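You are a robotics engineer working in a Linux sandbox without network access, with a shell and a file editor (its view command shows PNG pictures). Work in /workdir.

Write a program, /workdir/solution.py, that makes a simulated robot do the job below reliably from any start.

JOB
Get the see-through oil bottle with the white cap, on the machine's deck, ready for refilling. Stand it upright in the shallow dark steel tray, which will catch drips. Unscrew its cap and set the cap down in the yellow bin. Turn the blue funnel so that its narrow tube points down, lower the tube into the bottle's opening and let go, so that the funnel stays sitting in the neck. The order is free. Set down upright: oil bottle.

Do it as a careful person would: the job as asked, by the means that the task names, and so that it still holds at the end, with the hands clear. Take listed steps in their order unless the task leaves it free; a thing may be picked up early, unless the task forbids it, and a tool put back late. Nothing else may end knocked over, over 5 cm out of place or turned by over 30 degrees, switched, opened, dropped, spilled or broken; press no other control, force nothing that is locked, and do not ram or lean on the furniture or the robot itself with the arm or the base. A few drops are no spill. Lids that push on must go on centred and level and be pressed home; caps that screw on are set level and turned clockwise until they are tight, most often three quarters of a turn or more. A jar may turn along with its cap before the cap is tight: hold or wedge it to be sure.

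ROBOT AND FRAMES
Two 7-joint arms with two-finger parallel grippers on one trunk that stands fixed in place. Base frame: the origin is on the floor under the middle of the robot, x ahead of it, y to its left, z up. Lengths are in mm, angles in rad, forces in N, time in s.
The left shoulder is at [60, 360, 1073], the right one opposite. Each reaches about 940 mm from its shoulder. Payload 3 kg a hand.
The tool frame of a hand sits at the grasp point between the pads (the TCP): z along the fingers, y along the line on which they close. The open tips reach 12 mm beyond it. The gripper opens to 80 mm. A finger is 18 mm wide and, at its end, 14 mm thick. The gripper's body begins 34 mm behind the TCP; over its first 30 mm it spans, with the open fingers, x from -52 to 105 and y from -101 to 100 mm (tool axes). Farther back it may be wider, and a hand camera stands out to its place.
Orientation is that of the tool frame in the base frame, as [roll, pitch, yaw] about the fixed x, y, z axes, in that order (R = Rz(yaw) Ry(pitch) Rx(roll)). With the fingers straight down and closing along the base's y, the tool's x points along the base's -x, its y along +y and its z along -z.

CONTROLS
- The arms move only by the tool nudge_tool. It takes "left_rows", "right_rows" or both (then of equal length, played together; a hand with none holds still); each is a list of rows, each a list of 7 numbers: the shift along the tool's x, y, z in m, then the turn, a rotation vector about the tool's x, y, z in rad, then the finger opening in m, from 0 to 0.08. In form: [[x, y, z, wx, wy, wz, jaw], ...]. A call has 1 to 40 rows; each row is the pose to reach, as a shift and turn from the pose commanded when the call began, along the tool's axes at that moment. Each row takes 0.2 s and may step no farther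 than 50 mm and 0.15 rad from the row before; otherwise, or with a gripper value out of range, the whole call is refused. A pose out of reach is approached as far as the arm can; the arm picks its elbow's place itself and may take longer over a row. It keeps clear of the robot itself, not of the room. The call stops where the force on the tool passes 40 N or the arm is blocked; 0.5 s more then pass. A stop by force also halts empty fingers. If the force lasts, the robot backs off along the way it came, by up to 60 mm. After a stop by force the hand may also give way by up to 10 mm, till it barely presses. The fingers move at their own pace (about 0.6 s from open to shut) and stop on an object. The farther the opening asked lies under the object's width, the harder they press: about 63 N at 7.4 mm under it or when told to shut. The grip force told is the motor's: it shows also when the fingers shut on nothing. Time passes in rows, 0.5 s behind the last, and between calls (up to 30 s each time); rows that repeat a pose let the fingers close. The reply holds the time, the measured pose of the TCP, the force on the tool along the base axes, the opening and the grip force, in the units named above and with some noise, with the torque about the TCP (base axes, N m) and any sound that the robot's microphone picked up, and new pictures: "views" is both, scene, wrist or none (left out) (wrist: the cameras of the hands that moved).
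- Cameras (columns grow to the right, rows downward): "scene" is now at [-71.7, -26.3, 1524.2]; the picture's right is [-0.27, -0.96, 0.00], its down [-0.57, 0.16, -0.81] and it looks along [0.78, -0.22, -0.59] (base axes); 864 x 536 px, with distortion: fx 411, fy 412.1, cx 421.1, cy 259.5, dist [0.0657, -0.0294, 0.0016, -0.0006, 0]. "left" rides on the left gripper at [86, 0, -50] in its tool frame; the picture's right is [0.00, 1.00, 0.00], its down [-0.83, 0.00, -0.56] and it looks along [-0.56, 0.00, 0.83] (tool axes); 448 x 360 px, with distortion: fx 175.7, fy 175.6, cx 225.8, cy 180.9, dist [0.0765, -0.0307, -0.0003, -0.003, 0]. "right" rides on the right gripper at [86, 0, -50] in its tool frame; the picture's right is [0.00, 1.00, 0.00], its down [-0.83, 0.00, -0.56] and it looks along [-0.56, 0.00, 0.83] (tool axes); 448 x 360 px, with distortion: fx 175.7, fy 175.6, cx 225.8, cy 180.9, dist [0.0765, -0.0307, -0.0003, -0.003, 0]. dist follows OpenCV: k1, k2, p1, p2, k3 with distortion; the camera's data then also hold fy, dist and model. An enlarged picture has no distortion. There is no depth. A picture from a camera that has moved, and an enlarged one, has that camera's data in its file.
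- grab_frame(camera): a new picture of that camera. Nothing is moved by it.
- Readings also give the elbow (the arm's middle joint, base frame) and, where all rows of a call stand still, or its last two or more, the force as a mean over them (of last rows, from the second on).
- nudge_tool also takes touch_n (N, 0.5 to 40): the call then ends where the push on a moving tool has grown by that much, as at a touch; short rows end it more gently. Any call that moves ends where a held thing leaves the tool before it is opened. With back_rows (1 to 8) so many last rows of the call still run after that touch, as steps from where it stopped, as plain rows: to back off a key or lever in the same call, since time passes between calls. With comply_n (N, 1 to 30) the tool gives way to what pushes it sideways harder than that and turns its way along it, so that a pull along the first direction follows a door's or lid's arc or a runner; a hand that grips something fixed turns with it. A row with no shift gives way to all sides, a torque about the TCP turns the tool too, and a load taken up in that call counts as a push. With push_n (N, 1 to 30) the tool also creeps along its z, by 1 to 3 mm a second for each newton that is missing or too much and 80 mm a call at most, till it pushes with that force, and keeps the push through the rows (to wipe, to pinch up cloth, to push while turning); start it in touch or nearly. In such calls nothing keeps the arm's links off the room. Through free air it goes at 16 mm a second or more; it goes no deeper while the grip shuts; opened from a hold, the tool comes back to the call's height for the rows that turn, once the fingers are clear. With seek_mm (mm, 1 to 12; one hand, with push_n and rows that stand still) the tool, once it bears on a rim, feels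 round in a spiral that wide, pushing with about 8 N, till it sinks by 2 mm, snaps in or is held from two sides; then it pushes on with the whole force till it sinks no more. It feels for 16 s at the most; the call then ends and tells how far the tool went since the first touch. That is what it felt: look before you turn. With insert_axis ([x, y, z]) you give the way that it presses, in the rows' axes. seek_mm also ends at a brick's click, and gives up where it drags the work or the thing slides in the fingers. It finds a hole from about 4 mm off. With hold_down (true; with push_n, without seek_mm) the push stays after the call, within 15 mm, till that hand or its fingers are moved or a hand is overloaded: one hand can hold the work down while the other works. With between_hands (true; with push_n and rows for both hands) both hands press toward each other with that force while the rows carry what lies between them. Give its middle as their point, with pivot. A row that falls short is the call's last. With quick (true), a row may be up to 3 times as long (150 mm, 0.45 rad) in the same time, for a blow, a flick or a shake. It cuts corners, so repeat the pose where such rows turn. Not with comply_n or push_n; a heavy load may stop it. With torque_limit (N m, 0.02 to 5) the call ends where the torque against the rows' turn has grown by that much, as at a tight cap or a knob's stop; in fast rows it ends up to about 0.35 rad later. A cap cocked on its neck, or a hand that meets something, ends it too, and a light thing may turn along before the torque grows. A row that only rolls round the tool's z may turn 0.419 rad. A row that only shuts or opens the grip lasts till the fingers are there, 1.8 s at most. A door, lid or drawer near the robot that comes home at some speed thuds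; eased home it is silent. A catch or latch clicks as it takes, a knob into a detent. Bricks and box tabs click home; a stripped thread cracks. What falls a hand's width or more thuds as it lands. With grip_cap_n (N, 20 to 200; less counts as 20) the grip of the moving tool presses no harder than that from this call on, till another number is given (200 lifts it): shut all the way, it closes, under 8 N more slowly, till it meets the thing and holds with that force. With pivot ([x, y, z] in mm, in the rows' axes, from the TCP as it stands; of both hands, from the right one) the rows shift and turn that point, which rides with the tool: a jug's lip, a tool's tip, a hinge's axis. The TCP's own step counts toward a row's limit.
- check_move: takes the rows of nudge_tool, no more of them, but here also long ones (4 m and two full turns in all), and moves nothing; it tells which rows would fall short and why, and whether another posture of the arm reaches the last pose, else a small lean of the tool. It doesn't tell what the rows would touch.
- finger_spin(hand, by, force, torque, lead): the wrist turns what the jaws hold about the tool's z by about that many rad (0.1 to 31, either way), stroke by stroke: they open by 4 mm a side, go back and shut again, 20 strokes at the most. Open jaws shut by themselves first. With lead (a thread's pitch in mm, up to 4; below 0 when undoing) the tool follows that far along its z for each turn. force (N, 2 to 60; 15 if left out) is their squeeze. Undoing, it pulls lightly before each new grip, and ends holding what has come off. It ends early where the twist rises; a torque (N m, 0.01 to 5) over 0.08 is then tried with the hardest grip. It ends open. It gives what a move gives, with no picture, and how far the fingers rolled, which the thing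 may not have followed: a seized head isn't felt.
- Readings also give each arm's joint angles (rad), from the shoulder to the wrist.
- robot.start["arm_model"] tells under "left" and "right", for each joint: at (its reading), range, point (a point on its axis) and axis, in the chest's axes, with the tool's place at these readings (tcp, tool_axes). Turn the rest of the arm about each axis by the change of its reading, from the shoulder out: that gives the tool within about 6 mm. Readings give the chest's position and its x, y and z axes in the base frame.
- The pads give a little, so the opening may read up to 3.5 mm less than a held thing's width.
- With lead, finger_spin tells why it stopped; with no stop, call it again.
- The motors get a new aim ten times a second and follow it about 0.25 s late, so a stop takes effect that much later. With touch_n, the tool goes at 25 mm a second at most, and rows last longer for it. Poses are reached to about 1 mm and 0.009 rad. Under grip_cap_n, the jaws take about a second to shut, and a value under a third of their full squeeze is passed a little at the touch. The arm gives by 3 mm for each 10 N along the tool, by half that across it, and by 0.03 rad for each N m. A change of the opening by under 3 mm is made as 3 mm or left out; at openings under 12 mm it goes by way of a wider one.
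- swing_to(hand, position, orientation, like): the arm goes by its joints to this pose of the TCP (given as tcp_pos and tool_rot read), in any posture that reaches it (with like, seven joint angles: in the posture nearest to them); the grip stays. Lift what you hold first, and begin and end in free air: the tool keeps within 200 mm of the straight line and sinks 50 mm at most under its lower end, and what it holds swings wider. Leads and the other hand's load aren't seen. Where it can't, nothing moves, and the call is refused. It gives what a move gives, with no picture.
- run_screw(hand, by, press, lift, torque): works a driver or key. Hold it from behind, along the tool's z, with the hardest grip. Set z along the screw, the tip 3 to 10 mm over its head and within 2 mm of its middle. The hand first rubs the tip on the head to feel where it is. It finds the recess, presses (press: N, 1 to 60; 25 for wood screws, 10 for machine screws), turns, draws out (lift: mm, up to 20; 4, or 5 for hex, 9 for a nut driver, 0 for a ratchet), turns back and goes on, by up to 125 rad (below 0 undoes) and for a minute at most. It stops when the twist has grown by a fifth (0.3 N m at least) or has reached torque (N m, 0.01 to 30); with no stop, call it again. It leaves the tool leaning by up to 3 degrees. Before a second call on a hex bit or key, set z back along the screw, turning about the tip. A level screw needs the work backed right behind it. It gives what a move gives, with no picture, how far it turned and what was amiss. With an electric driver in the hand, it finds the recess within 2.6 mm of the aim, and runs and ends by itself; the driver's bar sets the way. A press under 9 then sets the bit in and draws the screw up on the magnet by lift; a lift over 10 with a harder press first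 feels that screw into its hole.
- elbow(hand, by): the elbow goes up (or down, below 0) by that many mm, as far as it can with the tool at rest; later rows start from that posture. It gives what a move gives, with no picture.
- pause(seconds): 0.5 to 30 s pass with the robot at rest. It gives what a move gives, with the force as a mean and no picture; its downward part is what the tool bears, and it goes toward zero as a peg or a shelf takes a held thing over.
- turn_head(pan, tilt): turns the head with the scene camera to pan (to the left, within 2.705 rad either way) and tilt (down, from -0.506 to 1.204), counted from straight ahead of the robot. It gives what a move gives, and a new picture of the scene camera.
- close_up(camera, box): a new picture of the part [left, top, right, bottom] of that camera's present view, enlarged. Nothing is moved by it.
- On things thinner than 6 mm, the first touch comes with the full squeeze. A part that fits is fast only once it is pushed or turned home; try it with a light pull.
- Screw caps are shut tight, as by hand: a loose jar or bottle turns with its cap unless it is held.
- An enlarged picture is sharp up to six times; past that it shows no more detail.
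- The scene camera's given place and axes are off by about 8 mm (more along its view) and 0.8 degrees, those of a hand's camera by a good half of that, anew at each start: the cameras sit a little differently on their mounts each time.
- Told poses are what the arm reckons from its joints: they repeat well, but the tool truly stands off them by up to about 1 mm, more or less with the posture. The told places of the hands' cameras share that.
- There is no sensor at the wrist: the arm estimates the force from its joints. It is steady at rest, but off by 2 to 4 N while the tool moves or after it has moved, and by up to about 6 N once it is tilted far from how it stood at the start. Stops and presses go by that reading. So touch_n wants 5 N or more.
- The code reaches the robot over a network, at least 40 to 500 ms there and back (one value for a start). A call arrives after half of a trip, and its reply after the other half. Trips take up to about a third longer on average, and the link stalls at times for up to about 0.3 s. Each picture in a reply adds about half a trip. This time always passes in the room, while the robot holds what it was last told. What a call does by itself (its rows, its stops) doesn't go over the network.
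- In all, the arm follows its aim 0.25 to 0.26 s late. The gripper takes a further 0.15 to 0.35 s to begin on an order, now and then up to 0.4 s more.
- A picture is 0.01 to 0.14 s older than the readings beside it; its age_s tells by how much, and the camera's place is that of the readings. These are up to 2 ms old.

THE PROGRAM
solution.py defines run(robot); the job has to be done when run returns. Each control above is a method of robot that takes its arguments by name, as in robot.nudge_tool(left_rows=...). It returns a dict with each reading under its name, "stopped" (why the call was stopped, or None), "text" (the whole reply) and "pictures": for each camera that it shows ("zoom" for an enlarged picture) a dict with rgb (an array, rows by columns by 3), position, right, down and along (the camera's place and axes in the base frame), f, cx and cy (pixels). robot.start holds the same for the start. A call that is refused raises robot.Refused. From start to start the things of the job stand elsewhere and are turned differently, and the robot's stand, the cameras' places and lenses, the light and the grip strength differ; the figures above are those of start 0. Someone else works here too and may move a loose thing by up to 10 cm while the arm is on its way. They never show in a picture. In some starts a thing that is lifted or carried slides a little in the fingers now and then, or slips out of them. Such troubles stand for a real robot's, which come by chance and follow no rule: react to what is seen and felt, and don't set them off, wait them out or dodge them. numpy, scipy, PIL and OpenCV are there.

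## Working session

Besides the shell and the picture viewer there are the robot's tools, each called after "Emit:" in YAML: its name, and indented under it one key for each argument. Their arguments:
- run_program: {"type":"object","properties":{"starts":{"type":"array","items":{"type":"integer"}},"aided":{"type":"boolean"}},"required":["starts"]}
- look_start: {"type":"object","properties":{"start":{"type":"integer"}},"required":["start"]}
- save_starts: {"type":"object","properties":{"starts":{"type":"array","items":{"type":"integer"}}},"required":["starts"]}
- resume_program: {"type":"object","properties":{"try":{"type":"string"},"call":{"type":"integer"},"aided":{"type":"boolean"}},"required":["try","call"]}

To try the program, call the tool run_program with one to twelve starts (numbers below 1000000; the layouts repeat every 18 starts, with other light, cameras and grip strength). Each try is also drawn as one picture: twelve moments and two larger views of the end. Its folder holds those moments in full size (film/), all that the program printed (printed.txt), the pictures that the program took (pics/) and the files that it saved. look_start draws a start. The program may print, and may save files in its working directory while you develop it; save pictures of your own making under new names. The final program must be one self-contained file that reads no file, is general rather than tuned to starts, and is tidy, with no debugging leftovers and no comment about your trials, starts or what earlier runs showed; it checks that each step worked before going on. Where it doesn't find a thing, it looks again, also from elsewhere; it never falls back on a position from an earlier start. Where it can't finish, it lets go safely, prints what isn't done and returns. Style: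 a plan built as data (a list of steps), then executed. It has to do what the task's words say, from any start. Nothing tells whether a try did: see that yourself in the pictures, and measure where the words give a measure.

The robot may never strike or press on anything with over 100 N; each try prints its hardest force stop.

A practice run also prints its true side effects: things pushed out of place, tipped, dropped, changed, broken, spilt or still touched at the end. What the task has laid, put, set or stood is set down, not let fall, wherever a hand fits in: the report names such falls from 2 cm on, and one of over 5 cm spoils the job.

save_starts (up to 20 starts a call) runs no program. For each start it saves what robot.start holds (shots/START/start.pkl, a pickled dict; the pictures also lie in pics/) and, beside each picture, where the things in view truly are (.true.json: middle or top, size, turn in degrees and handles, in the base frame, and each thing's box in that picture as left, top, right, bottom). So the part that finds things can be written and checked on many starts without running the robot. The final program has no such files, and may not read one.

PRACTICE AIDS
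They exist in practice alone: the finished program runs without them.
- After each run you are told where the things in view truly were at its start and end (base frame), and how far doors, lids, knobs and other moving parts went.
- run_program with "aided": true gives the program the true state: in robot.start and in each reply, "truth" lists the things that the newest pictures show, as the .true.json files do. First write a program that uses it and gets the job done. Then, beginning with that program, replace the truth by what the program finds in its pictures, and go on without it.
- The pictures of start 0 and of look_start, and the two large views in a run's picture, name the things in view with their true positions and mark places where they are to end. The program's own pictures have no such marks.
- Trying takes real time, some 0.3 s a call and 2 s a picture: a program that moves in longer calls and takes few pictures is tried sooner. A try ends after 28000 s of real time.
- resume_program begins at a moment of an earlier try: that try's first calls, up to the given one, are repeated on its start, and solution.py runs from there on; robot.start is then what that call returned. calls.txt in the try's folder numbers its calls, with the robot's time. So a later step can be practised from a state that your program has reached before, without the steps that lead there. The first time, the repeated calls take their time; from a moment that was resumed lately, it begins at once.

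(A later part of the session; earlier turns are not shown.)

```bash
cd /workdir; cat > dev/qq.py <<'E'
import re,glob,sys,numpy as np
for f in sorted(sum((glob.glob(a+'/log.txt') for a in sys.argv[1:]),[])):
    t=open(f).read(); out=[]
    for name in ('machine','tray','bin','bottle','funnel','cap'):
        qs=[float(q) for q in re.findall(rf'see {name} x\d ok q([\d.]+)',t)]; no=len(re.findall(rf'see {name} x\d NO',t))
        er=[np.linalg.norm([float(x) for x in e.split()]) for e in re.findall(rf'see {name} x\d ok .* err \[([^\]]*)\]',t)]
        out.append(f"{name[:3]} {min(qs,default=0):.2f}/{max(er,default=0):.0f}{'!'*no}")
    cal=re.findall(r'cal ([\d.]+)',t)
    F=[max(np.linalg.norm([float(x) for x in m.split()]) for m in re.findall(rf' {h} t.* F\[([^\]]*)\]',t)) for h in 'rl']
    print(f.split('/')[1],*out,'cal',*cal,'cpu',round(sum(map(float,re.findall(r'cpu ([\d.]+)',t)))),'F',*np.round(F))
E
python3 dev/qq.py 'runs/036*' 'runs/045*' 'runs/050*'; grep -v "^      \*" runs/050_start324/log.txt | cut -c1-130 | awk '/== unscrew/{f=1} f' | sed -n '10,120p' | grep -v "^[0-9]* r.*n[134] "
```

```text
036_start272 mac 0.74/0 tra 0.94/1 bin 0.95/3 bot 0.83/2 fun 0.80/4 cap 0.88/0 cal 0.91 0.94 cpu 67 F 9.0 8.0
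036_start273 mac 0.98/0 tra 0.77/6 bin 0.98/2 bot 0.89/3 fun 0.71/2 cap 0.88/2 cal 0.9 0.95 cpu 73 F 11.0 4.0
036_start274 mac 0.73/0 tra 0.95/4 bin 0.92/2 bot 0.81/2 fun 0.77/2 cap 0.84/2 cal 0.95 0.96 cpu 82 F 15.0 4.0
036_start275 mac 0.73/0 tra 0.96/2 bin 0.88/2 bot 0.85/2 fun 0.78/3 cap 0.88/1 cal 0.96 0.97 cpu 66 F 11.0 5.0
036_start276 mac 0.97/0 tra 0.88/6 bin 0.87/2 bot 0.81/2 fun 0.72/3 cap 0.88/1 cal 0.91 0.98 cpu 62 F 10.0 3.0
036_start277 mac 0.99/0 tra 0.95/5 bin 1.00/3 bot 0.84/2 fun 0.80/2 cap 0.80/1 cal 1.01 0.93 cpu 65 F 15.0 7.0
036_start278 mac 0.90/0 tra 0.91/4 bin 0.98/3 bot 0.87/3 fun 0.78/4 cap 0.00/0!!!!!!!!!!!!!!!!!!!!!!!!!!!! cal 0.99 0.96 cpu 389 F 11.0 5.0
036_start279 mac 0.99/0 tra 0.79/5 bin 0.90/3 bot 0.71/2 fun 0.79/3 cap 0.88/2! cal 0.96 0.95 cpu 77 F 11.0 5.0
036_start280 mac 0.91/0 tra 0.97/3 bin 0.99/2 bot 0.81/2 fun 0.75/2 cap 0.85/1 cal 0.95 0.93 cpu 72 F 10.0 6.0
036_start281 mac 0.88/0 tra 0.94/2 bin 0.89/3 bot 0.82/2 fun 0.77/5 cap 0.83/2! cal 0.97 0.95 cpu 71 F 13.0 7.0
036_start282 mac 0.71/0 tra 0.73/4 bin 0.98/2 bot 0.83/2 fun 0.74/2 cap 0.88/1 cal 0.92 0.97 cpu 68 F 9.0 5.0
036_start283 mac 0.73/0 tra 0.94/6 bin 0.85/2 bot 0.77/2 fun 0.79/3 cap 0.88/1 cal 0.97 0.97 cpu 76 F 14.0 4.0
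045_start278 mac 0.90/0 tra 0.92/2 bin 0.98/2 bot 0.87/2 fun 0.78/2 cap 0.88/2 cal 1.0 0.96 cpu 81 F 12.0 4.0
045_start284 mac 0.63/0 tra 0.95/3 bin 0.98/4 bot 0.81/3 fun 0.76/4 cap 0.88/1 cal 0.95 0.94 cpu 68 F 9.0 4.0
045_start285 mac 0.70/0 tra 0.94/4 bin 0.91/2 bot 0.81/2 fun 0.80/2 cap 0.77/2 cal 0.95 0.95 cpu 74 F 11.0 3.0
045_start286 mac 0.85/0 tra 0.83/1 bin 0.98/2 bot 0.82/3 fun 0.78/3 cap 0.88/1 cal 0.97 0.97 cpu 76 F 13.0 5.0
045_start287 mac 0.71/0 tra 0.91/3 bin 0.93/4 bot 0.85/3 fun 0.75/2 cap 0.88/1 cal 0.97 0.95 cpu 78 F 12.0 5.0
045_start288 mac 0.73/0 tra 0.92/7 bin 0.98/4 bot 0.83/4 fun 0.75/6 cap 0.77/3 cal 0.94 0.91 cpu 82 F 11.0 4.0
045_start289 mac 1.03/0 tra 0.94/2 bin 0.99/2 bot 0.92/1 fun 0.80/3 cap 0.80/1 cal 0.98 0.92 cpu 74 F 10.0 4.0
045_start290 mac 0.73/0 tra 0.93/3 bin 0.96/4 bot 0.84/3 fun 0.81/2 cap 0.88/1! cal 0.96 0.95 cpu 74 F 10.0 6.0
045_start291 mac 0.97/0 tra 0.86/8 bin 0.97/6 bot 0.81/5 fun 0.72/4 cap 0.83/4! cal 0.97 0.95 cpu 85 F 10.0 4.0
045_start292 mac 0.73/0 tra 0.96/3 bin 0.91/5 bot 0.83/2 fun 0.70/4 cap 0.88/1 cal 0.87 0.96 cpu 91 F 11.0 5.0
045_start293 mac 0.73/0 tra 0.95/2 bin 0.86/2 bot 0.84/2 fun 0.77/19 cap 0.00/0!!!!!!!!!!!!!!!!!!!!!!!!!!!! cal 0.92 0.94 cpu 332 F 12.0 4.0
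045_start294 mac 0.98/0 tra 0.85/4 bin 0.82/3 bot 0.80/4 fun 0.80/3 cap 0.77/1 cal 0.98 0.96 cpu 74 F 8.0 3.0
050_start288 mac 0.72/0 tra 0.94/5 bin 0.97/5 bot 0.74/3 fun 0.77/4 cap 0.77/3 cal 0.95 0.91 cpu 69 F 12.0 4.0
050_start295 mac 0.95/0 tra 0.95/3 bin 0.98/5 bot 0.82/3 fun 0.81/5 cap 0.84/1 cal 0.89 0.96 cpu 74 F 11.0 11.0
050_start296 mac 0.62/0! tra 0.92/3 bin 0.96/4 bot 0.85/2 fun 0.65/4 cap 0.75/1!! cal 0.98 0.97 cpu 86 F 10.0 8.0
050_start297 mac 0.69/0! tra 0.89/5 bin 0.93/4 bot 0.84/3 fun 0.76/3 cap 0.81/1 cal 0.99 0.96 cpu 80 F 10.0 5.0
050_start298 mac 0.71/0! tra 0.95/3 bin 0.99/2 bot 0.81/2 fun 0.70/2 cap 0.88/2 cal 0.97 0.97 cpu 76 F 11.0 2.0
050_start299 mac 0.96/0 tra 0.95/3 bin 0.88/2 bot 0.85/2 fun 0.81/2 cap 0.72/1 cal 0.93 0.97 cpu 81 F 8.0 4.0
050_start300 mac 0.72/0 tra 0.73/5 bin 0.98/1 bot 0.81/2 fun 0.79/2 cap 0.88/0 cal 0.95 0.95 cpu 77 F 9.0 4.0
050_start301 mac 0.71/0 tra 0.93/3 bin 0.81/6 bot 0.84/3 fun 0.80/10 cap 0.88/1 cal 0.97 0.94 cpu 68 F 11.0 4.0
050_start302 mac 0.61/0! tra 0.95/4 bin 0.89/6 bot 0.86/5 fun 0.75/6 cap 0.76/5!!!!!!! cal 0.94 0.96 cpu 78 F 10.0 4.0
050_start303 mac 0.73/0 tra 0.92/6 bin 0.92/2 bot 0.86/3 fun 0.81/4 cap 0.88/2! cal 0.97 0.97 cpu 76 F 10.0 4.0
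050_start306 mac 0.71/0 tra 0.94/4 bin 0.98/4 bot 0.84/4 fun 0.75/4 cap 0.77/1 cal 0.97 0.95 cpu 73 F 10.0 3.0
050_start324 mac 0.66/0 tra 0.95/3 bin 0.98/2 bot 0.84/2 fun 0.65/68 cap 0.71/3! cal 0.97 0.98 cpu 84 F 11.0 5.0
48 r t138.8 n10 [846.5 54.4 1064.8] F[0.7 2.3 3.5] w32.3/61.0 q[0.12 1.06 0.65 0.84 -0.04 0.74 -0.79]
52 r t147.0 n10 [846.7 54.9 1064.2] F[-0.5 2.7 -0.1] w45.5/0.1 q[0.6 0.89 -0.17 1.03 -0.27 0.5 0.56]
54 r t152.2 n10 [846.8 53.9 1064.6] F[0.3 3.6 3.6] w32.7/60.3 q[0.13 1.06 0.65 0.83 -0.03 0.74 -0.8]
58 r t160.5 n10 [846.7 54.2 1064.3] F[0.0 2.2 0.0] w45.5/0.1 q[0.6 0.89 -0.17 1.02 -0.26 0.51 0.55]
60 r t165.7 n10 [847.2 53.9 1064.4] F[0.7 2.5 2.9] w32.7/60.4 q[0.13 1.06 0.64 0.82 -0.02 0.75 -0.79]
64 r t173.8 n10 [845.9 54.1 1064.3] F[-0.2 3.6 -1.4] w45.5/0.0 q[0.61 0.88 -0.18 1.04 -0.25 0.49 0.55]
66 r t179.8 n10 [846.5 54.2 1064.2] F[0.9 2.1 1.1] w32.3/60.4 q[0.13 1.06 0.64 0.84 -0.01 0.74 -0.8]
70 r t189.3 n10 [846.2 54.5 1065.0] F[0.3 2.7 0.5] w45.5/0.1 q[0.62 0.89 -0.19 1.04 -0.25 0.5 0.55]
72 r t194.5 n10 [846.4 54.3 1066.0] F[1.0 3.2 3.4] w32.3/61.1 q[0.13 1.05 0.64 0.84 -0.01 0.74 -0.81]
76 r t202.6 n10 [846.8 54.9 1063.7] F[0.3 2.6 1.4] w45.5/0.0 q[0.61 0.89 -0.18 1.03 -0.24 0.51 0.54]
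78 r t207.7 n10 [847.3 54.4 1063.5] F[0.5 1.9 0.8] w32.3/61.5 q[0.14 1.06 0.63 0.82 -0.0 0.75 -0.8]
80 r t211.8 n7 [847.3 53.5 1090.9] F[0.2 2.1 0.2] w32.3/61.4 q[0.16 1.05 0.62 0.75 -0.01 0.82 -0.78]
81 r t213.1 n2 [835.5 48.0 1130.3] F[1.0 2.2 0.1] w32.3/61.3 q[0.12 0.96 0.63 0.84 0.0 0.83 -0.76]
82 l t215.1 n4 [845.1 63.7 955.1] F[3.1 0.4 0.9] w79.9/0.1 q[0.13 0.97 0.11 1.24 1.8 1.06 0.86]
83 l t217.7 n8 [818.6 134.5 960.6] F[4.6 0.2 -0.2] w79.9/0.1 q[0.02 0.83 0.1 1.46 1.78 1.16 0.8]
   84 see bottle x1 ok q1.02/0.00 n1 [848.2  55.8 863.6] tilt 0.3 yaw 14 err [-0.2  0.1 -0.4] dtilt 0.3
85 l t224.2 n22 [559.8 399.9 1249.6] F[0.6 -0.9 -0.1] w79.9/0.0 q[0.05 -0.3 -0.12 1.98 -0.02 1.28 -0.06]
cpu 1.6
== set the cap down in the bin
86 r t228.5 n16 [792.1 -479.8 1070.7] F[-1.6 3.9 0.6] w32.3/61.6 q[-0.86 0.48 0.76 1.79 0.44 0.41 -1.09]
87 r t237.9 n10 [857.0 -442.7 1029.6] F[0.6 0.9 -0.5] w32.3/61.1 q[-0.31 0.93 0.28 0.82 0.12 1.31 0.24]
   88 see bin x1 ok q1.10/0.00 n1 [ 863.1 -490.6  860.6] tilt 0.0 yaw 57 err [ 0.1 -0.6  0.6] dtilt 0.0
89 r t240.9 n2 [865.4 -442.5 998.0] F[1.4 0.7 1.2] w32.3/60.9 q[-0.3 1.0 0.27 0.77 0.11 1.29 0.24]
90 r t246.5 n23 [865.0 -442.1 908.7] F[0.9 1.1 2.3] w32.3/60.6 q[-0.3 1.06 0.26 0.9 0.12 1.11 0.19]
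92 r t251.3 n9 [858.2 -443.1 1028.5] F[1.6 0.9 0.4] w46.5/0.1 q[-0.3 0.95 0.27 0.79 0.13 1.33 0.24]
93 r t257.1 n23 [837.7 -451.6 1017.2] F[0.1 0.9 0.4] w46.5/0.0 q[-0.21 0.67 0.26 1.36 -0.85 0.96 -1.68]
   94 see bin x1 ok q1.07/0.00 n1 [ 862.8 -489.4  860.7] tilt 0.0 yaw 57 err [-0.2  0.6  0.7] dtilt 0.0
   94 see cap x1 NO q0.45/0.18 n4 [ 908.4 -431.5  872. ] tilt 0.0 yaw 0 err [ 3.4 -1.5 -9. ] dtilt -90.0
   94 see cap x1 ok q0.71/0.42 n4 [ 905.2 -427.6  878.8] tilt 88.5 yaw 96 err [ 0.2  2.4 -2.2] dtilt -1.5
cpu 8.0
== turn the funnel over
95 r t265.9 n18 [815.7 -86.1 1030.3] F[0.1 2.6 0.9] w43.6/0.2 q[-0.05 0.64 0.44 1.65 -0.24 0.14 -0.09]
   96 see funnel x1 ok q1.00/0.00 n1 [860.6 -58.7 860.2] tilt 0.0 yaw -87 err [1.1 1.4 0.7] dtilt 0.0
98 r t272.6 n9 [859.2 -58.6 961.3] F[-0.6 1.2 0.7] w43.6/0.0 q[0.03 0.91 0.42 1.36 -0.27 0.17 -0.16]
   99 see funnel x1 ok q0.65/0.61 n6 [ 877.8 -143.3  860.3] tilt 0.0 yaw 0 err [67.8 -4.3  0.8] dtilt 0.0 BAD
100 r t277.8 n10 [815.1 -88.6 1029.0] F[-0.2 2.2 -0.4] w43.6/0.1 q[-0.11 0.66 0.51 1.65 -0.23 0.16 -0.17]
   102 see funnel x1 ok q0.90/0.19 n6 [ 821.2 -127.3  859.9] tilt 0.0 yaw 57 err [ 6.6 20.1  0.4] dtilt 0.0 BAD
103 r t283.5 n2 [768.3 -137.8 1027.6] F[0.0 2.6 0.5] w43.6/0.0 q[0.4 0.43 -0.14 1.92 -0.34 0.01 0.42]
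   104 see funnel x1 ok q1.05/0.00 n1 [ 820.6 -128.1  860. ] tilt 0.0 yaw -90 err [0.6 0.9 0.5] dtilt 0.0
106 r t289.9 n8 [819.3 -128.0 961.8] F[0.2 2.4 0.1] w43.6/0.1 q[0.26 0.68 0.0 1.7 -0.31 -0.02 0.31]
   107 see funnel x1 ok q0.98/0.00 n1 [ 820.7 -128.4  860.3] tilt 0.0 yaw -90 err [0.7 0.6 0.8] dtilt 0.0
109 r t294.4 n2 [819.4 -128.5 971.4] F[0.3 3.5 -0.8] w16.2/60.8 q[0.25 0.66 0.01 1.7 -0.31 -0.0 0.3]
110 r t296.9 n5 [819.2 -128.4 1017.4] F[-0.4 2.0 -1.5] w16.2/60.7 q[0.22 0.58 0.06 1.7 -0.3 0.08 0.27]
111 r t302.7 n23 [735.3 -196.7 1099.7] F[-0.1 3.3 -0.4] w16.2/60.8 q[-1.07 1.11 1.58 2.1 0.61 -0.14 1.17]
   112 see funnel x1 ok q0.89/0.00 n1 [ 780.1 -119.6 1149.4] tilt 118.9 yaw 149 err [-0.3  0.4  0.3] dtilt -1.1
113 l t312.5 n15 [729.6 -75.8 1247.2] F[1.2 1.0 0.6] w36.3/0.0 q[0.35 0.66 0.19 0.88 0.49 1.21 -0.69]
   115 see funnel x2 ok q0.88/0.00 n1 [ 779.7 -119.6 1150.4] tilt 119.2 yaw 150 err [-0.7  0.3  2.2] dtilt -0.8
116 l t316.9 n4 [735.4 -98.4 1206.1] F[2.1 1.9 0.3] w36.3/0.0 q[0.39 0.71 0.19 0.89 0.48 1.15 -0.66]
117 l t319.5 n8 [737.6 -124.9 1176.4] F[1.4 1.6 0.7] w36.3/0.0 q[0.42 0.78 0.19 0.84 0.46 1.11 -0.66]
   119 see funnel x2 ok q0.78/0.00 n5 [ 780.9 -119.8 1149.1] tilt 119.9 yaw 147 err [ 1.3  0.8 -1. ] dtilt -0.1
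120 l t324.5 n10 [731.7 -76.9 1249.6] F[1.5 -0.4 0.1] w36.3/0.1 q[0.36 0.69 0.19 0.8 0.46 1.26 -0.64]
121 l t330.6 n16 [771.0 -21.5 1112.8] F[4.7 0.4 -1.8] w36.3/0.0 q[0.04 0.9 0.38 1.08 1.31 1.34 0.22]
   123 see funnel x2 ok q0.81/0.00 n2 [ 780.6 -120.  1149. ] tilt 120.6 yaw 143 err [ 1.7  1.4 -2.7] dtilt 0.6
124 l t334.6 n3 [772.2 -56.4 1109.0] F[4.1 1.7 -1.4] w36.3/0.1 q[0.1 1.03 0.39 0.88 1.28 1.37 0.19]
125 l t337.4 n9 [764.7 -95.8 1107.8] F[4.7 1.9 -1.5] w36.3/0.0 q[0.17 1.07 0.41 0.82 1.28 1.32 0.2]
   127 see funnel x2 ok q0.73/0.38 n5 [ 780.8 -120.2 1148.9] tilt 120.2 yaw 146 err [ 1.5  0.7 -1.8] dtilt 0.2
128 l t341.8 n4 [764.2 -95.5 1107.5] F[3.2 1.6 -1.7] w5.0/61.4 q[0.17 1.07 0.4 0.82 1.27 1.32 0.2]
cpu 13.8
== seat the funnel in the neck
   132 see funnel x1 ok q0.68/0.00 n5 [ 783.1 -120.7 1152.3] tilt 119.8 yaw 143 err [ 2.1  0.2 -2.7] dtilt 0.8
133 l t352.3 n11 [810.8 93.9 1209.2] F[1.5 -0.7 -0.1] w5.0/61.3 q[0.4 0.51 -0.15 1.2 0.43 0.93 0.89]
134 r t356.1 n11 [762.5 -97.2 1109.3] F[1.1 5.1 1.5] w44.2/0.1 q[-0.82 1.55 1.68 1.89 0.52 -0.04 1.1]
   136 see bottle x2 ok q0.90/0.38 n11 [848.2  55.8 863.6] tilt 0.3 yaw 14 err [-0.2  0.1 -0.4] dtilt 0.3
   136 see funnel x2 ok q0.80/0.00 n1 [ 847.4   56.5 1220.8] tilt 179.5 yaw -179 err [-0.1  3.4  0.2] dtilt 0.5
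137 l t359.9 n2 [811.1 92.5 1193.4] F[0.9 -0.3 0.5] w5.0/61.0 q[0.43 0.52 -0.19 1.23 0.46 0.92 0.88]
   139 see bottle x2 ok q0.84/0.39 n11 [848.2  55.8 863.6] tilt 0.3 yaw 14 err [-0.2  0.1 -0.4] dtilt 0.3
   139 see funnel x2 ok q0.80/0.00 n2 [ 847.3   55.7 1204.6] tilt 179.7 yaw 176 err [-1.   4.3  0.2] dtilt -0.3
140 l t367.4 n21 [812.5 92.4 1120.3] F[0.8 0.6 1.6] w5.0/61.2 q[0.43 0.53 -0.16 1.38 0.51 0.75 0.8] >> stopped in row 21 (left han
141 l t368.6 n1 [813.2 92.6 1122.2] F[0.8 0.7 0.8] w5.0/61.1 q[0.43 0.53 -0.16 1.37 0.5 0.76 0.8]
142 l t370.3 n3 [812.2 92.6 1120.2] F[0.5 0.4 0.6] w5.0/61.0 q[0.42 0.53 -0.15 1.39 0.52 0.74 0.78] >> stopped in row 3 (left hand
143 l t372.3 n4 [812.6 92.3 1119.7] F[0.5 -0.4 0.8] w11.9/0.1 q[0.42 0.53 -0.15 1.38 0.51 0.75 0.79]
144 l t374.6 n4 [812.7 92.5 1119.3] F[0.6 0.0 0.3] w23.8/0.0 q[0.42 0.53 -0.15 1.38 0.51 0.75 0.79]
145 l t376.8 n4 [812.7 92.5 1119.6] F[0.6 0.1 0.1] w35.6/0.1 q[0.42 0.53 -0.15 1.38 0.51 0.75 0.79]
146 l t379.0 n4 [812.7 92.5 1119.6] F[0.5 0.0 0.2] w47.9/0.0 q[0.42 0.53 -0.15 1.38 0.51 0.75 0.79]
147 l t381.2 n4 [812.7 92.5 1119.6] F[0.6 0.0 0.2] w59.7/0.0 q[0.42 0.53 -0.15 1.38 0.51 0.75 0.79]
148 l t383.8 n8 [783.4 120.7 1178.5] F[1.5 0.6 -0.4] w59.7/0.0 q[0.42 0.37 -0.17 1.48 0.49 0.8 0.79]
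   150 see funnel x2 ok q0.77/0.00 n5 [ 845.9   56.7 1133.2] tilt 178.0 yaw -172 err [0.2 2.4 0.4] dtilt -0.0
cpu 3.1
== clear the hands
152 l t389.9 n4 [783.7 120.4 1178.0] F[1.7 0.6 -0.1] w73.9/0.0 q[0.42 0.37 -0.17 1.48 0.49 0.8 0.79]
```

```bash
cd /workdir && cat mk.sh && wc -l src/* && cat src/a_head.py src/b_geo.py src/c_arm.py
```

```text
#!/bin/bash
cd /workdir
cat src/a_head.py src/b_geo.py src/c_arm.py src/d1_engine.py src/d2_sight.py src/e_job.py > solution.py
if [ "$1" = dev ]; then cat src/z_log.py >> solution.py; else sed -i '/^ *note(/d' solution.py; fi
python3 -B -c "import solution" && wc -l solution.py
   45 src/a_head.py
  156 src/b_geo.py
  284 src/c_arm.py
  225 src/d1_engine.py
  132 src/d2_sight.py
   51 src/d_truth.py
  608 src/e_job.py
  104 src/z_log.py
 1605 total
"""Get the oil bottle ready for refilling.

The right hand stands the bottle in the tray, unscrews the cap while the left hand holds
the bottle, and sets the cap down in the bin. It then takes the funnel by its tube, turns
it over and passes it to the left hand, which lowers it into the neck by its rim.

Lengths are in mm. Headings, pitches and rolls are in degrees, all other angles in rad.
"""
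import math
from collections import Counter, namedtuple
from contextlib import suppress
from itertools import islice, product

import cv2
import numpy as np
from scipy.spatial import cKDTree
from scipy.spatial.transform import Rotation

UP = np.array([0.0, 0.0, 1.0])

# The machine. Its frame lies on the deck, under the middle of the yellow housing's front.
DECK = 860.0
HOUSING_WIDTH, HOUSING_LOW, HOUSING_HIGH = 682.0, 169.0, 642.0
HOUSING_X, RISER_X, DECK_EDGE_X = -13.0, 37.0, -333.0

# Round things as (radius, height) outlines; open boxes as length, width and height.
BOTTLE = np.array([(36, 0), (36, 112), (14.5, 168), (17, 178), (17, 201)], float)
FUNNEL = np.array([(57.5, 0), (8.5, 70), (6, 125)], float)
CAP = np.array([(17, -8), (17, 8)], float)
OUTLINES = {"bottle": BOTTLE, "funnel": FUNNEL, "cap": CAP}
RESTING_TILTS = {"bottle": [(0, 8)], "funnel": [(0, 12), (100, 126)], "cap": [(0, 180)]}
BOXES = {"tray": (200.0, 300.0, 40.0), "bin": (200.0, 160.0, 100.0)}
BOX_FLOOR = 4.0
CAP_HEIGHT = 193.0      # of the cap's middle over the bottle's foot
TOP_GRIP = 198.0        # where the fingers take the cap on the bottle
NECK_HEIGHT = 198.0
FUNNEL_SEAT = 68.0      # from the funnel's mouth to where its cone bears on the neck
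CONE = math.radians(35)
EMPTY_WIDTH = 1.0       # shut fingers that read less than this hold nothing


class Trouble(Exception):
    """A step cannot go on as planned."""


# ---------------------------------------------------------------- geometry

def unit(v):
    return np.asarray(v, float) / np.linalg.norm(v)


def turn(vector):
    """The rotation matrix of a rotation vector."""
    x, y, z = vector
    angle = math.sqrt(x * x + y * y + z * z) + 1e-12
    K = np.array([[0, -z, y], [z, 0, -x], [-y, x, 0]]) / angle
    return np.eye(3) + math.sin(angle) * K + (1 - math.cos(angle)) * K @ K


def turn_vector(R):
    return Rotation.from_matrix(R).as_rotvec()


def yawed(degrees):
    return turn(UP * math.radians(degrees))


def axes(z, x):
    """The rotation with this z axis, and its x axis as near to x as can be."""
    z = unit(z)
    x = unit(x - z * (z @ x))
    return np.column_stack([x, np.cross(z, x), z])


def pointing(heading, pitch, roll=180):
    """Fingers along a heading, pitched down. The camera is on top at roll 0, below at 180."""
    return yawed(heading) @ turn([0, math.radians(90 + pitch), 0]) @ yawed(roll + 180)


def heading_of(v):
    return math.degrees(math.atan2(v[1], v[0]))


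class Pose:
    """A place and a rotation."""

    def __init__(self, p, R=np.eye(3)):
        self.p, self.R = np.array(p, float), np.array(R, float)
        self.x, self.y, self.z = self.R.T

    def __call__(self, points):
        return np.asarray(points) @ self.R.T + self.p

    def __matmul__(self, other):
        return Pose(self(other.p), self.R @ other.R)

    def inverse(self):
        return Pose(-self.R.T @ self.p, self.R.T)

    def shifted(self, shift):
        return Pose(self.p + shift, self.R)

    def raised(self, height):
        return self.shifted(height * UP)

    def backed(self, distance):
        return self.shifted(-distance * self.z)

    def distance(self, other):
        return float(np.linalg.norm(self.p - other.p))

    def angle(self, other):
        return float(np.linalg.norm(turn_vector(self.R.T @ other.R)))


def glide(a, b, step=35.0, long_way=False):
    """Poses on the straight line from a to b. The hand rolls the short or the long way."""
    axis = np.cross(a.z, b.z)
    swing = axis * math.atan2(np.linalg.norm(axis), a.z @ b.z) / (np.linalg.norm(axis) + 1e-12)
    roll = heading_of((turn(swing) @ a.R).T @ b.x)
    if long_way:
        roll -= math.copysign(360, roll)
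    angle = math.hypot(np.linalg.norm(swing), math.radians(roll))
    count = max(1, math.ceil(a.distance(b) / step), math.ceil(angle / 0.12))
    return [Pose(a.p + t * (b.p - a.p), turn(t * swing) @ a.R @ yawed(t * roll))
            for t in np.arange(1, count + 1) / count]


def through(poses, step=35.0):
    return [pose for a, b in zip(poses, poses[1:]) for pose in glide(a, b, step)]


def block(*spans, pitch=12.0):
    """Points on the faces of a box, given its x, y and z spans."""
    ticks = [np.linspace(a, b, math.ceil(abs(b - a) / pitch) + 1) for a, b in spans]
    points = np.array(list(product(*ticks)))
    return points[np.isclose(points[:, :, None], spans).any(axis=(1, 2))]


def rings(outline, count=16):
    """Points on the circles of a round thing."""
    angles = np.arange(count) * 2 * math.pi / count
    return np.array([(r * math.cos(a), r * math.sin(a), h) for r, h in outline for a in angles])


def skin(name):
    """Points all over a round thing."""
    radius, height = OUTLINES[name].T
    levels = np.union1d(height, np.arange(height[0], height[-1], 18))
    return rings(zip(np.interp(levels, height, radius), levels))


GRIPPER_BODY = np.vstack([
    block((-20, 20), (-90, 90), (-100, -34)),
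    block((-16, 16), (-101, 101), (-104, -35)),
    block((-31, 31), (-31, 31), (-100, -85)),
    block((-25, 25), (-97, 97), (-143, -105)),
    block((-52, -30), (-16, 16), (-82, -47)),
    Pose([94, 0, -63], turn([0, -0.594, 0]))(block((-13, 13), (-13, 13), (-13, 13))),
    np.linspace([90, 0, -60], [25, 0, -97], 8)])
FINGER = np.vstack([block((-9, 9), (0, 14), (-7, 12)), block((-10, 10), (10, 26), (-34, -20))])


def hand_points(jaw):
    """Points on the hand, in the tool frame."""
    finger = FINGER + [0, jaw / 2, 0]
    return np.vstack([GRIPPER_BODY, finger, finger * [1, -1, 1]])


def upright(pose):
    return pose.z[2] > 0.98


def in_neck(bottle):
    """The pose of the funnel when it sits in the bottle's neck."""
    return Pose(bottle.raised(NECK_HEIGHT + FUNNEL_SEAT).p, np.diag([1, -1, -1]))


def outside_box(name, points):
    """How far points in a box's frame lie outside its walls (below 0: inside)."""
    length, width, _ = BOXES[name]
    return np.maximum(abs(points[..., 0]) - length / 2, abs(points[..., 1]) - width / 2)


def gaps(name, pose, points):
    """About how far each point is from a thing."""
    local = pose.inverse()(points)
    x, y, z = local.T
    if name == "machine":
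        deck = np.maximum(z, DECK_EDGE_X - x)
        return np.minimum.reduce([deck, RISER_X - x, np.maximum(HOUSING_X - x, HOUSING_LOW - z)])
    if name in BOXES:
        across, above = abs(outside_box(name, local)) - 4, z - BOXES[name][2]
    else:
        radius, height = OUTLINES[name].T
        across = 0.85 * (np.hypot(x, y) - np.interp(z, height, radius))
        above = np.maximum(z - height[-1], height[0] - z)
    corner = np.hypot(np.maximum(across, 0), np.maximum(above, 0))
    return corner + np.minimum(np.maximum(across, above), 0)


# ---------------------------------------------------------------- arms

class Link:
    """The robot and its latest readings."""

    def __init__(self, robot):
        self.robot = robot
        self.readings = dict(robot.start)

    def call(self, control, **arguments):
        try:
            reply = getattr(self.robot, control)(**arguments)
        except self.robot.Refused as refusal:
            raise Trouble(f"{control} was refused: {refusal}") from None
        self.readings.update(reply)
        return reply


class Chain:
    """The joints of one arm, to foresee where a path takes them."""

    ELBOW_STRAIGHT = 0.47

    def __init__(self, start, side):
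        model = start["arm_model"][side]
        chest = Pose(start["chest position"], np.transpose(start["chest axes"]))
        self.zero = np.array(model["at"])
        self.low, self.high = np.transpose(model["range"])
        self.low[3] = self.ELBOW_STRAIGHT
        self.axes = [unit(chest.R @ axis) for axis in model["axis"]]
        self.points = chest(model["point"])
        self.tool = chest @ Pose(model["tcp"], axes(model["tool_axes"][2], np.array(model["tool_axes"][0])))
        self.shoulder = self.points[0]
        self.inward = 1 if side == "right" else -1

    def place(self, q):
        """Each joint's axis and point, and the tool's pose."""
        p, R, joints = np.zeros(3), np.eye(3), []
        for axis, point, angle in zip(self.axes, self.points, q - self.zero):
            joints.append((R @ axis, R @ point + p))
            R = R @ turn(axis * angle)
            p = joints[-1][1] - R @ point
        return (*np.swapaxes(joints, 0, 1), Pose(p, R) @ self.tool)

    def follow(self, q, path):
        """The joint angles along a path, or None if it leaves the reach."""
        postures = []
        for goal in path:
            for _ in range(12):
                joint_axes, points, tool = self.place(q)
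                error = np.r_[(goal.p - tool.p) / 300, turn_vector(goal.R @ tool.R.T)]
                if abs(error).max() < 0.002:
                    break
                J = np.c_[np.cross(joint_axes, tool.p - points) / 300, joint_axes].T
                change = J.T @ np.linalg.solve(J @ J.T + 0.001 * np.eye(6), error)
                q = np.clip(q + change * min(1, 0.3 / abs(change).max()), self.low, self.high)
            else:
                return None
            postures.append(q)
        return postures

    def spans(self, places, R):
        """Whether the arm is long enough to put the tool, so turned, at these places."""
        wrist = places - 207 * R[:, 2] - self.shoulder
        along = wrist @ R[:, 2]
        return np.hypot(along, np.sqrt((wrist ** 2).sum(-1) - along ** 2) - 88) < 715

    def slack(self, postures):
        """The least angle left to a joint's end."""
        return float(np.minimum(postures - self.low, self.high - postures).min())

    def balls(self, q):
        """Centres and radii of balls that cover the forearm and wrist."""
        joint_axes, points, tool = self.place(q)
        elbow, wrist = points[3], points[5]
        plate = 80 * self.inward * joint_axes[5]
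        forearm = wrist + 130 * joint_axes[4] * np.sign(joint_axes[4] @ (elbow - wrist))
        centres = [elbow, (elbow + forearm) / 2, forearm, wrist, wrist + plate, forearm + 0.7 * plate,
                   tool.backed(240).p, tool.backed(190).p, tool.backed(135).p]
        return np.array(centres), np.array([75, 65, 60, 55, 48, 48, 52, 50, 50])


class Arm:
    """One arm: its readings, its moves and the planning of its paths."""

    def __init__(self, link, side, things):
        self.link, self.side, self.things = link, side, things
        self.chain = Chain(link.readings, side)
        camera = link.readings["pictures"][side]
        view = np.column_stack([camera["right"], camera["down"], camera["along"]])
        self.mount = self.pose.inverse() @ Pose(camera["position"], view)
        self.aim = self.pose
        self.jaw = min(80.0, self.width)
        self.other = None
        self.load = None        # the name of the held thing
        self.inhand = None      # its pose in the tool frame

    def reading(self, name):
        return np.array(self.link.readings[f"{self.side}_{name}"], float)

    @property
    def pose(self):
        return Pose(self.reading("tcp_pos"), Rotation.from_euler("xyz", self.reading("tool_rot")).as_matrix())

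    @property
    def width(self):
        return float(self.reading("gripper_width"))

    @property
    def joints(self):
        return self.reading("joint angles")

    def heading_to(self, point):
        return heading_of(point - self.chain.shoulder)

    def hold(self, name):
        """Note that a thing now goes with the hand."""
        self.load, self.inhand = name, self.pose.inverse() @ self.things[name]

    def play(self, path, touch=None, firm=False):
        """Move through the poses; tell whether a touch ended the move.

        A firm move, in contact, counts from the pose last commanded, not the one measured.
        """
        if not firm:
            self.aim = self.pose
        options = {"touch_n": touch} if touch else {}
        while path:
            back = self.aim.inverse()
            count = next((k for k, pose in enumerate(path[:40]) if self.aim.angle(pose) > 2.8), 40)
            part, path = path[:count], path[count:]
            rows = [[*(shift.p / 1000), *turn_vector(shift.R), self.jaw / 1000]
                    for shift in (back @ pose for pose in part)]
            reply = self.link.call("nudge_tool", **{f"{self.side}_rows": np.array(rows).tolist()}, **options)
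            stop = reply["stopped"]
            if "out of reach" in reply["text"] and (self.pose.distance(part[-1]) > 4 or self.pose.angle(part[-1]) > 0.04):
                stop = stop or "its goal is out of reach"
            self.aim = self.pose if stop else part[-1]
            self.mind_load(lost="left the tool" in (stop or ""))
            if stop and "as much as was asked" in stop:
                return True
            if stop:
                raise Trouble(f"the {self.side} hand stopped: {stop}")
        return False

    def mind_load(self, lost):
        """Let the load's pose follow the hand, as long as the fingers are not empty."""
        name = self.load
        if name and (lost or self.width < EMPTY_WIDTH):
            self.load = None
            del self.things[name]
            raise Trouble(f"the {name} has slipped out of the {self.side} hand")
        if name:
            self.things[name] = self.pose @ self.inhand

    def move(self, *goals, step=30.0, touch=None, firm=False):
        return self.play(through([self.aim if firm else self.pose, *goals], step), touch, firm)

    def feel(self, goal, step, touch):
        """Move on till something is in the way; a touch counts if it comes again at the same place."""
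        last = None
        for _ in range(5):
            if not self.move(goal, step=step, touch=touch) or (last and self.pose.distance(last) < 1.5):
                return
            last = self.pose
            self.move(last.shifted(2 * unit(last.p - goal.p)))

    def set_down(self, goal, limit, beyond=8):
        """Lower the load till it rests. If that is not within the limit of the goal, rise again."""
        above = self.pose
        try:
            self.feel(goal.raised(-beyond), step=4, touch=6)
            if self.pose.distance(goal) > limit:
                raise Trouble(f"the {self.load} has caught on something")
        except Trouble:
            self.move(above, step=8)
            raise

    def play_roomiest(self, ways):
        """Of the ways within reach, take the first of those that keep farthest from things."""
        def tightness(way):
            return sum(max(0.0, 10 - self.clearance([pose])) ** 2 for pose in way)

        ways = [way for way in ways if self.chain.follow(self.joints, way)]
        if ways:
            self.play(min(ways, key=tightness))

    def lift(self):
        """Take the load straight off its support, then on up."""
        self.move(self.pose.raised(10), step=5)
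        shifts = [np.zeros(3), *rings([(30, 0), (60, 0)], 8)]
        self.play_roomiest([glide(self.pose, self.pose.raised(45).shifted(shift), 10) for shift in shifts])

    def withdraw(self):
        """Take the empty fingers back and up from a thing."""
        start = self.pose
        self.play_roomiest([through([start, start.backed(back), start.backed(back).raised(rise)], 10)
                            for back, rise in ((75, 10), (45, 50), (20, 80), (0, 90))])

    def grip(self, jaw):
        """Set the opening and wait for the fingers."""
        self.jaw = jaw
        self.play([self.aim] * 4, firm=True)
        return self.width

    def release(self, jaw):
        """Open by degrees, as a thin wall may cling to a pad for a while."""
        self.load = None
        for opening in np.arange(jaw, min(jaw - 1, self.width + 6), -12)[::-1]:
            self.grip(opening)

    def clearance(self, path, postures=(), jaw=None, ignore=()):
        """The least gap that the hand, its load and the arm leave to the things and the other arm."""
        points = hand_points(max(self.width, self.jaw) if jaw is None else jaw)
        if self.load:
            points = np.vstack([points, self.inhand(skin(self.load))])
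        points = np.vstack([pose(points) for pose in path])
        radii = np.zeros(len(points))
        for q in postures:
            centres, sizes = self.chain.balls(q)
            points, radii = np.vstack([points, centres]), np.r_[radii, sizes - 8]
        found = [gaps(name, pose, points) for name, pose in self.things.items() if name not in (self.load, *ignore)]
        hand = cKDTree(self.other.pose(hand_points(self.other.width)))
        found.append(hand.query(points, distance_upper_bound=130)[0] - 10)
        for centre, size in zip(*self.other.chain.balls(self.other.joints)):
            found.append(np.linalg.norm(points - centre, axis=1) - size - 5)
        return float((np.min(found, axis=0) - radii).min())

    def route(self, goal, then=(), gap=15.0, slack=0.2, step=35.0):
        """A clear path to the goal from which the joints can go on through further poses."""
        start, joints = self.pose, self.joints
        at_goal = self.clearance([goal])
        if at_goal < 4 or not all(self.chain.spans(pose.p, pose.R) for pose in (goal, *then)):
            return None
        gap = min(gap, self.clearance([start]) - 1, at_goal - 1)
        slack = min(slack, self.chain.slack(joints) - 0.02)
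        arm_gap = min(gap, 5, self.clearance([start], [joints]) - 1)
        for level, long_way in product((0, 1040, 1130, 1200, 1270), (False, True)):
            first, last = (self.lifted(pose, level) for pose in (start, goal))
            path = glide(first, last, step, long_way)
            if level:
                path = glide(start, first, step) + path + glide(last, goal, step)
            if self.clearance(through([start, *path], 14)) < gap:
                continue
            postures = self.chain.follow(joints, path + through([goal, *then]))
            if postures and self.chain.slack(postures) >= slack and self.clearance([goal], postures[::2]) >= arm_gap:
                return path
        return None

    def lifted(self, pose, level):
        """The pose raised to a level, and drawn in where that would stretch the arm."""
        rise = max(0.0, level - pose.p[2])
        out = (pose.p - self.chain.shoulder) * [1, 1, 0]
        return pose.raised(rise).shifted(-unit(out) * (0.35 * rise if np.linalg.norm(out) > 800 else 0))

    def try_go(self, goal, then=(), step=35.0):
        """Move to the goal by a clear path; tell whether there was one."""
        path = self.route(goal, then, step=step) or self.route(goal, then, gap=6, slack=0.05, step=step)
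        if path:
            self.play(path)
        return bool(path)

    def go(self, goal, then=(), step=35.0):
        if not self.try_go(goal, then, step):
            raise Trouble(f"the {self.side} hand finds no clear way")

    def carry_level(self, place, level):
        """Take the load over a place without tilting it, if there is a way: a thing that falls flat does not roll."""
        swing = yawed(self.heading_to(place) - self.heading_to(self.pose.p))
        self.try_go(self.lifted(Pose(place, swing @ self.pose.R), level))

    def unwind(self, goal):
        """Move to the goal with all joints turning evenly, into a posture like the arm's first one."""
        chain = self.chain
        postures = np.linspace(self.joints, chain.follow(chain.zero, glide(chain.tool, goal))[-1], 41)[1:]
        path = [chain.place(q)[2] for q in postures]
        if self.clearance(path, postures) < 10:
            raise Trouble(f"the {self.side} hand finds no clear way")
        for q, pose in zip(postures[7::8], path[7::8]):
            self.link.call("swing_to", hand=self.side, position=pose.p.tolist(), like=q.tolist(),
                           orientation=Rotation.from_matrix(pose.R).as_euler("xyz").tolist())
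        self.aim = self.pose
```

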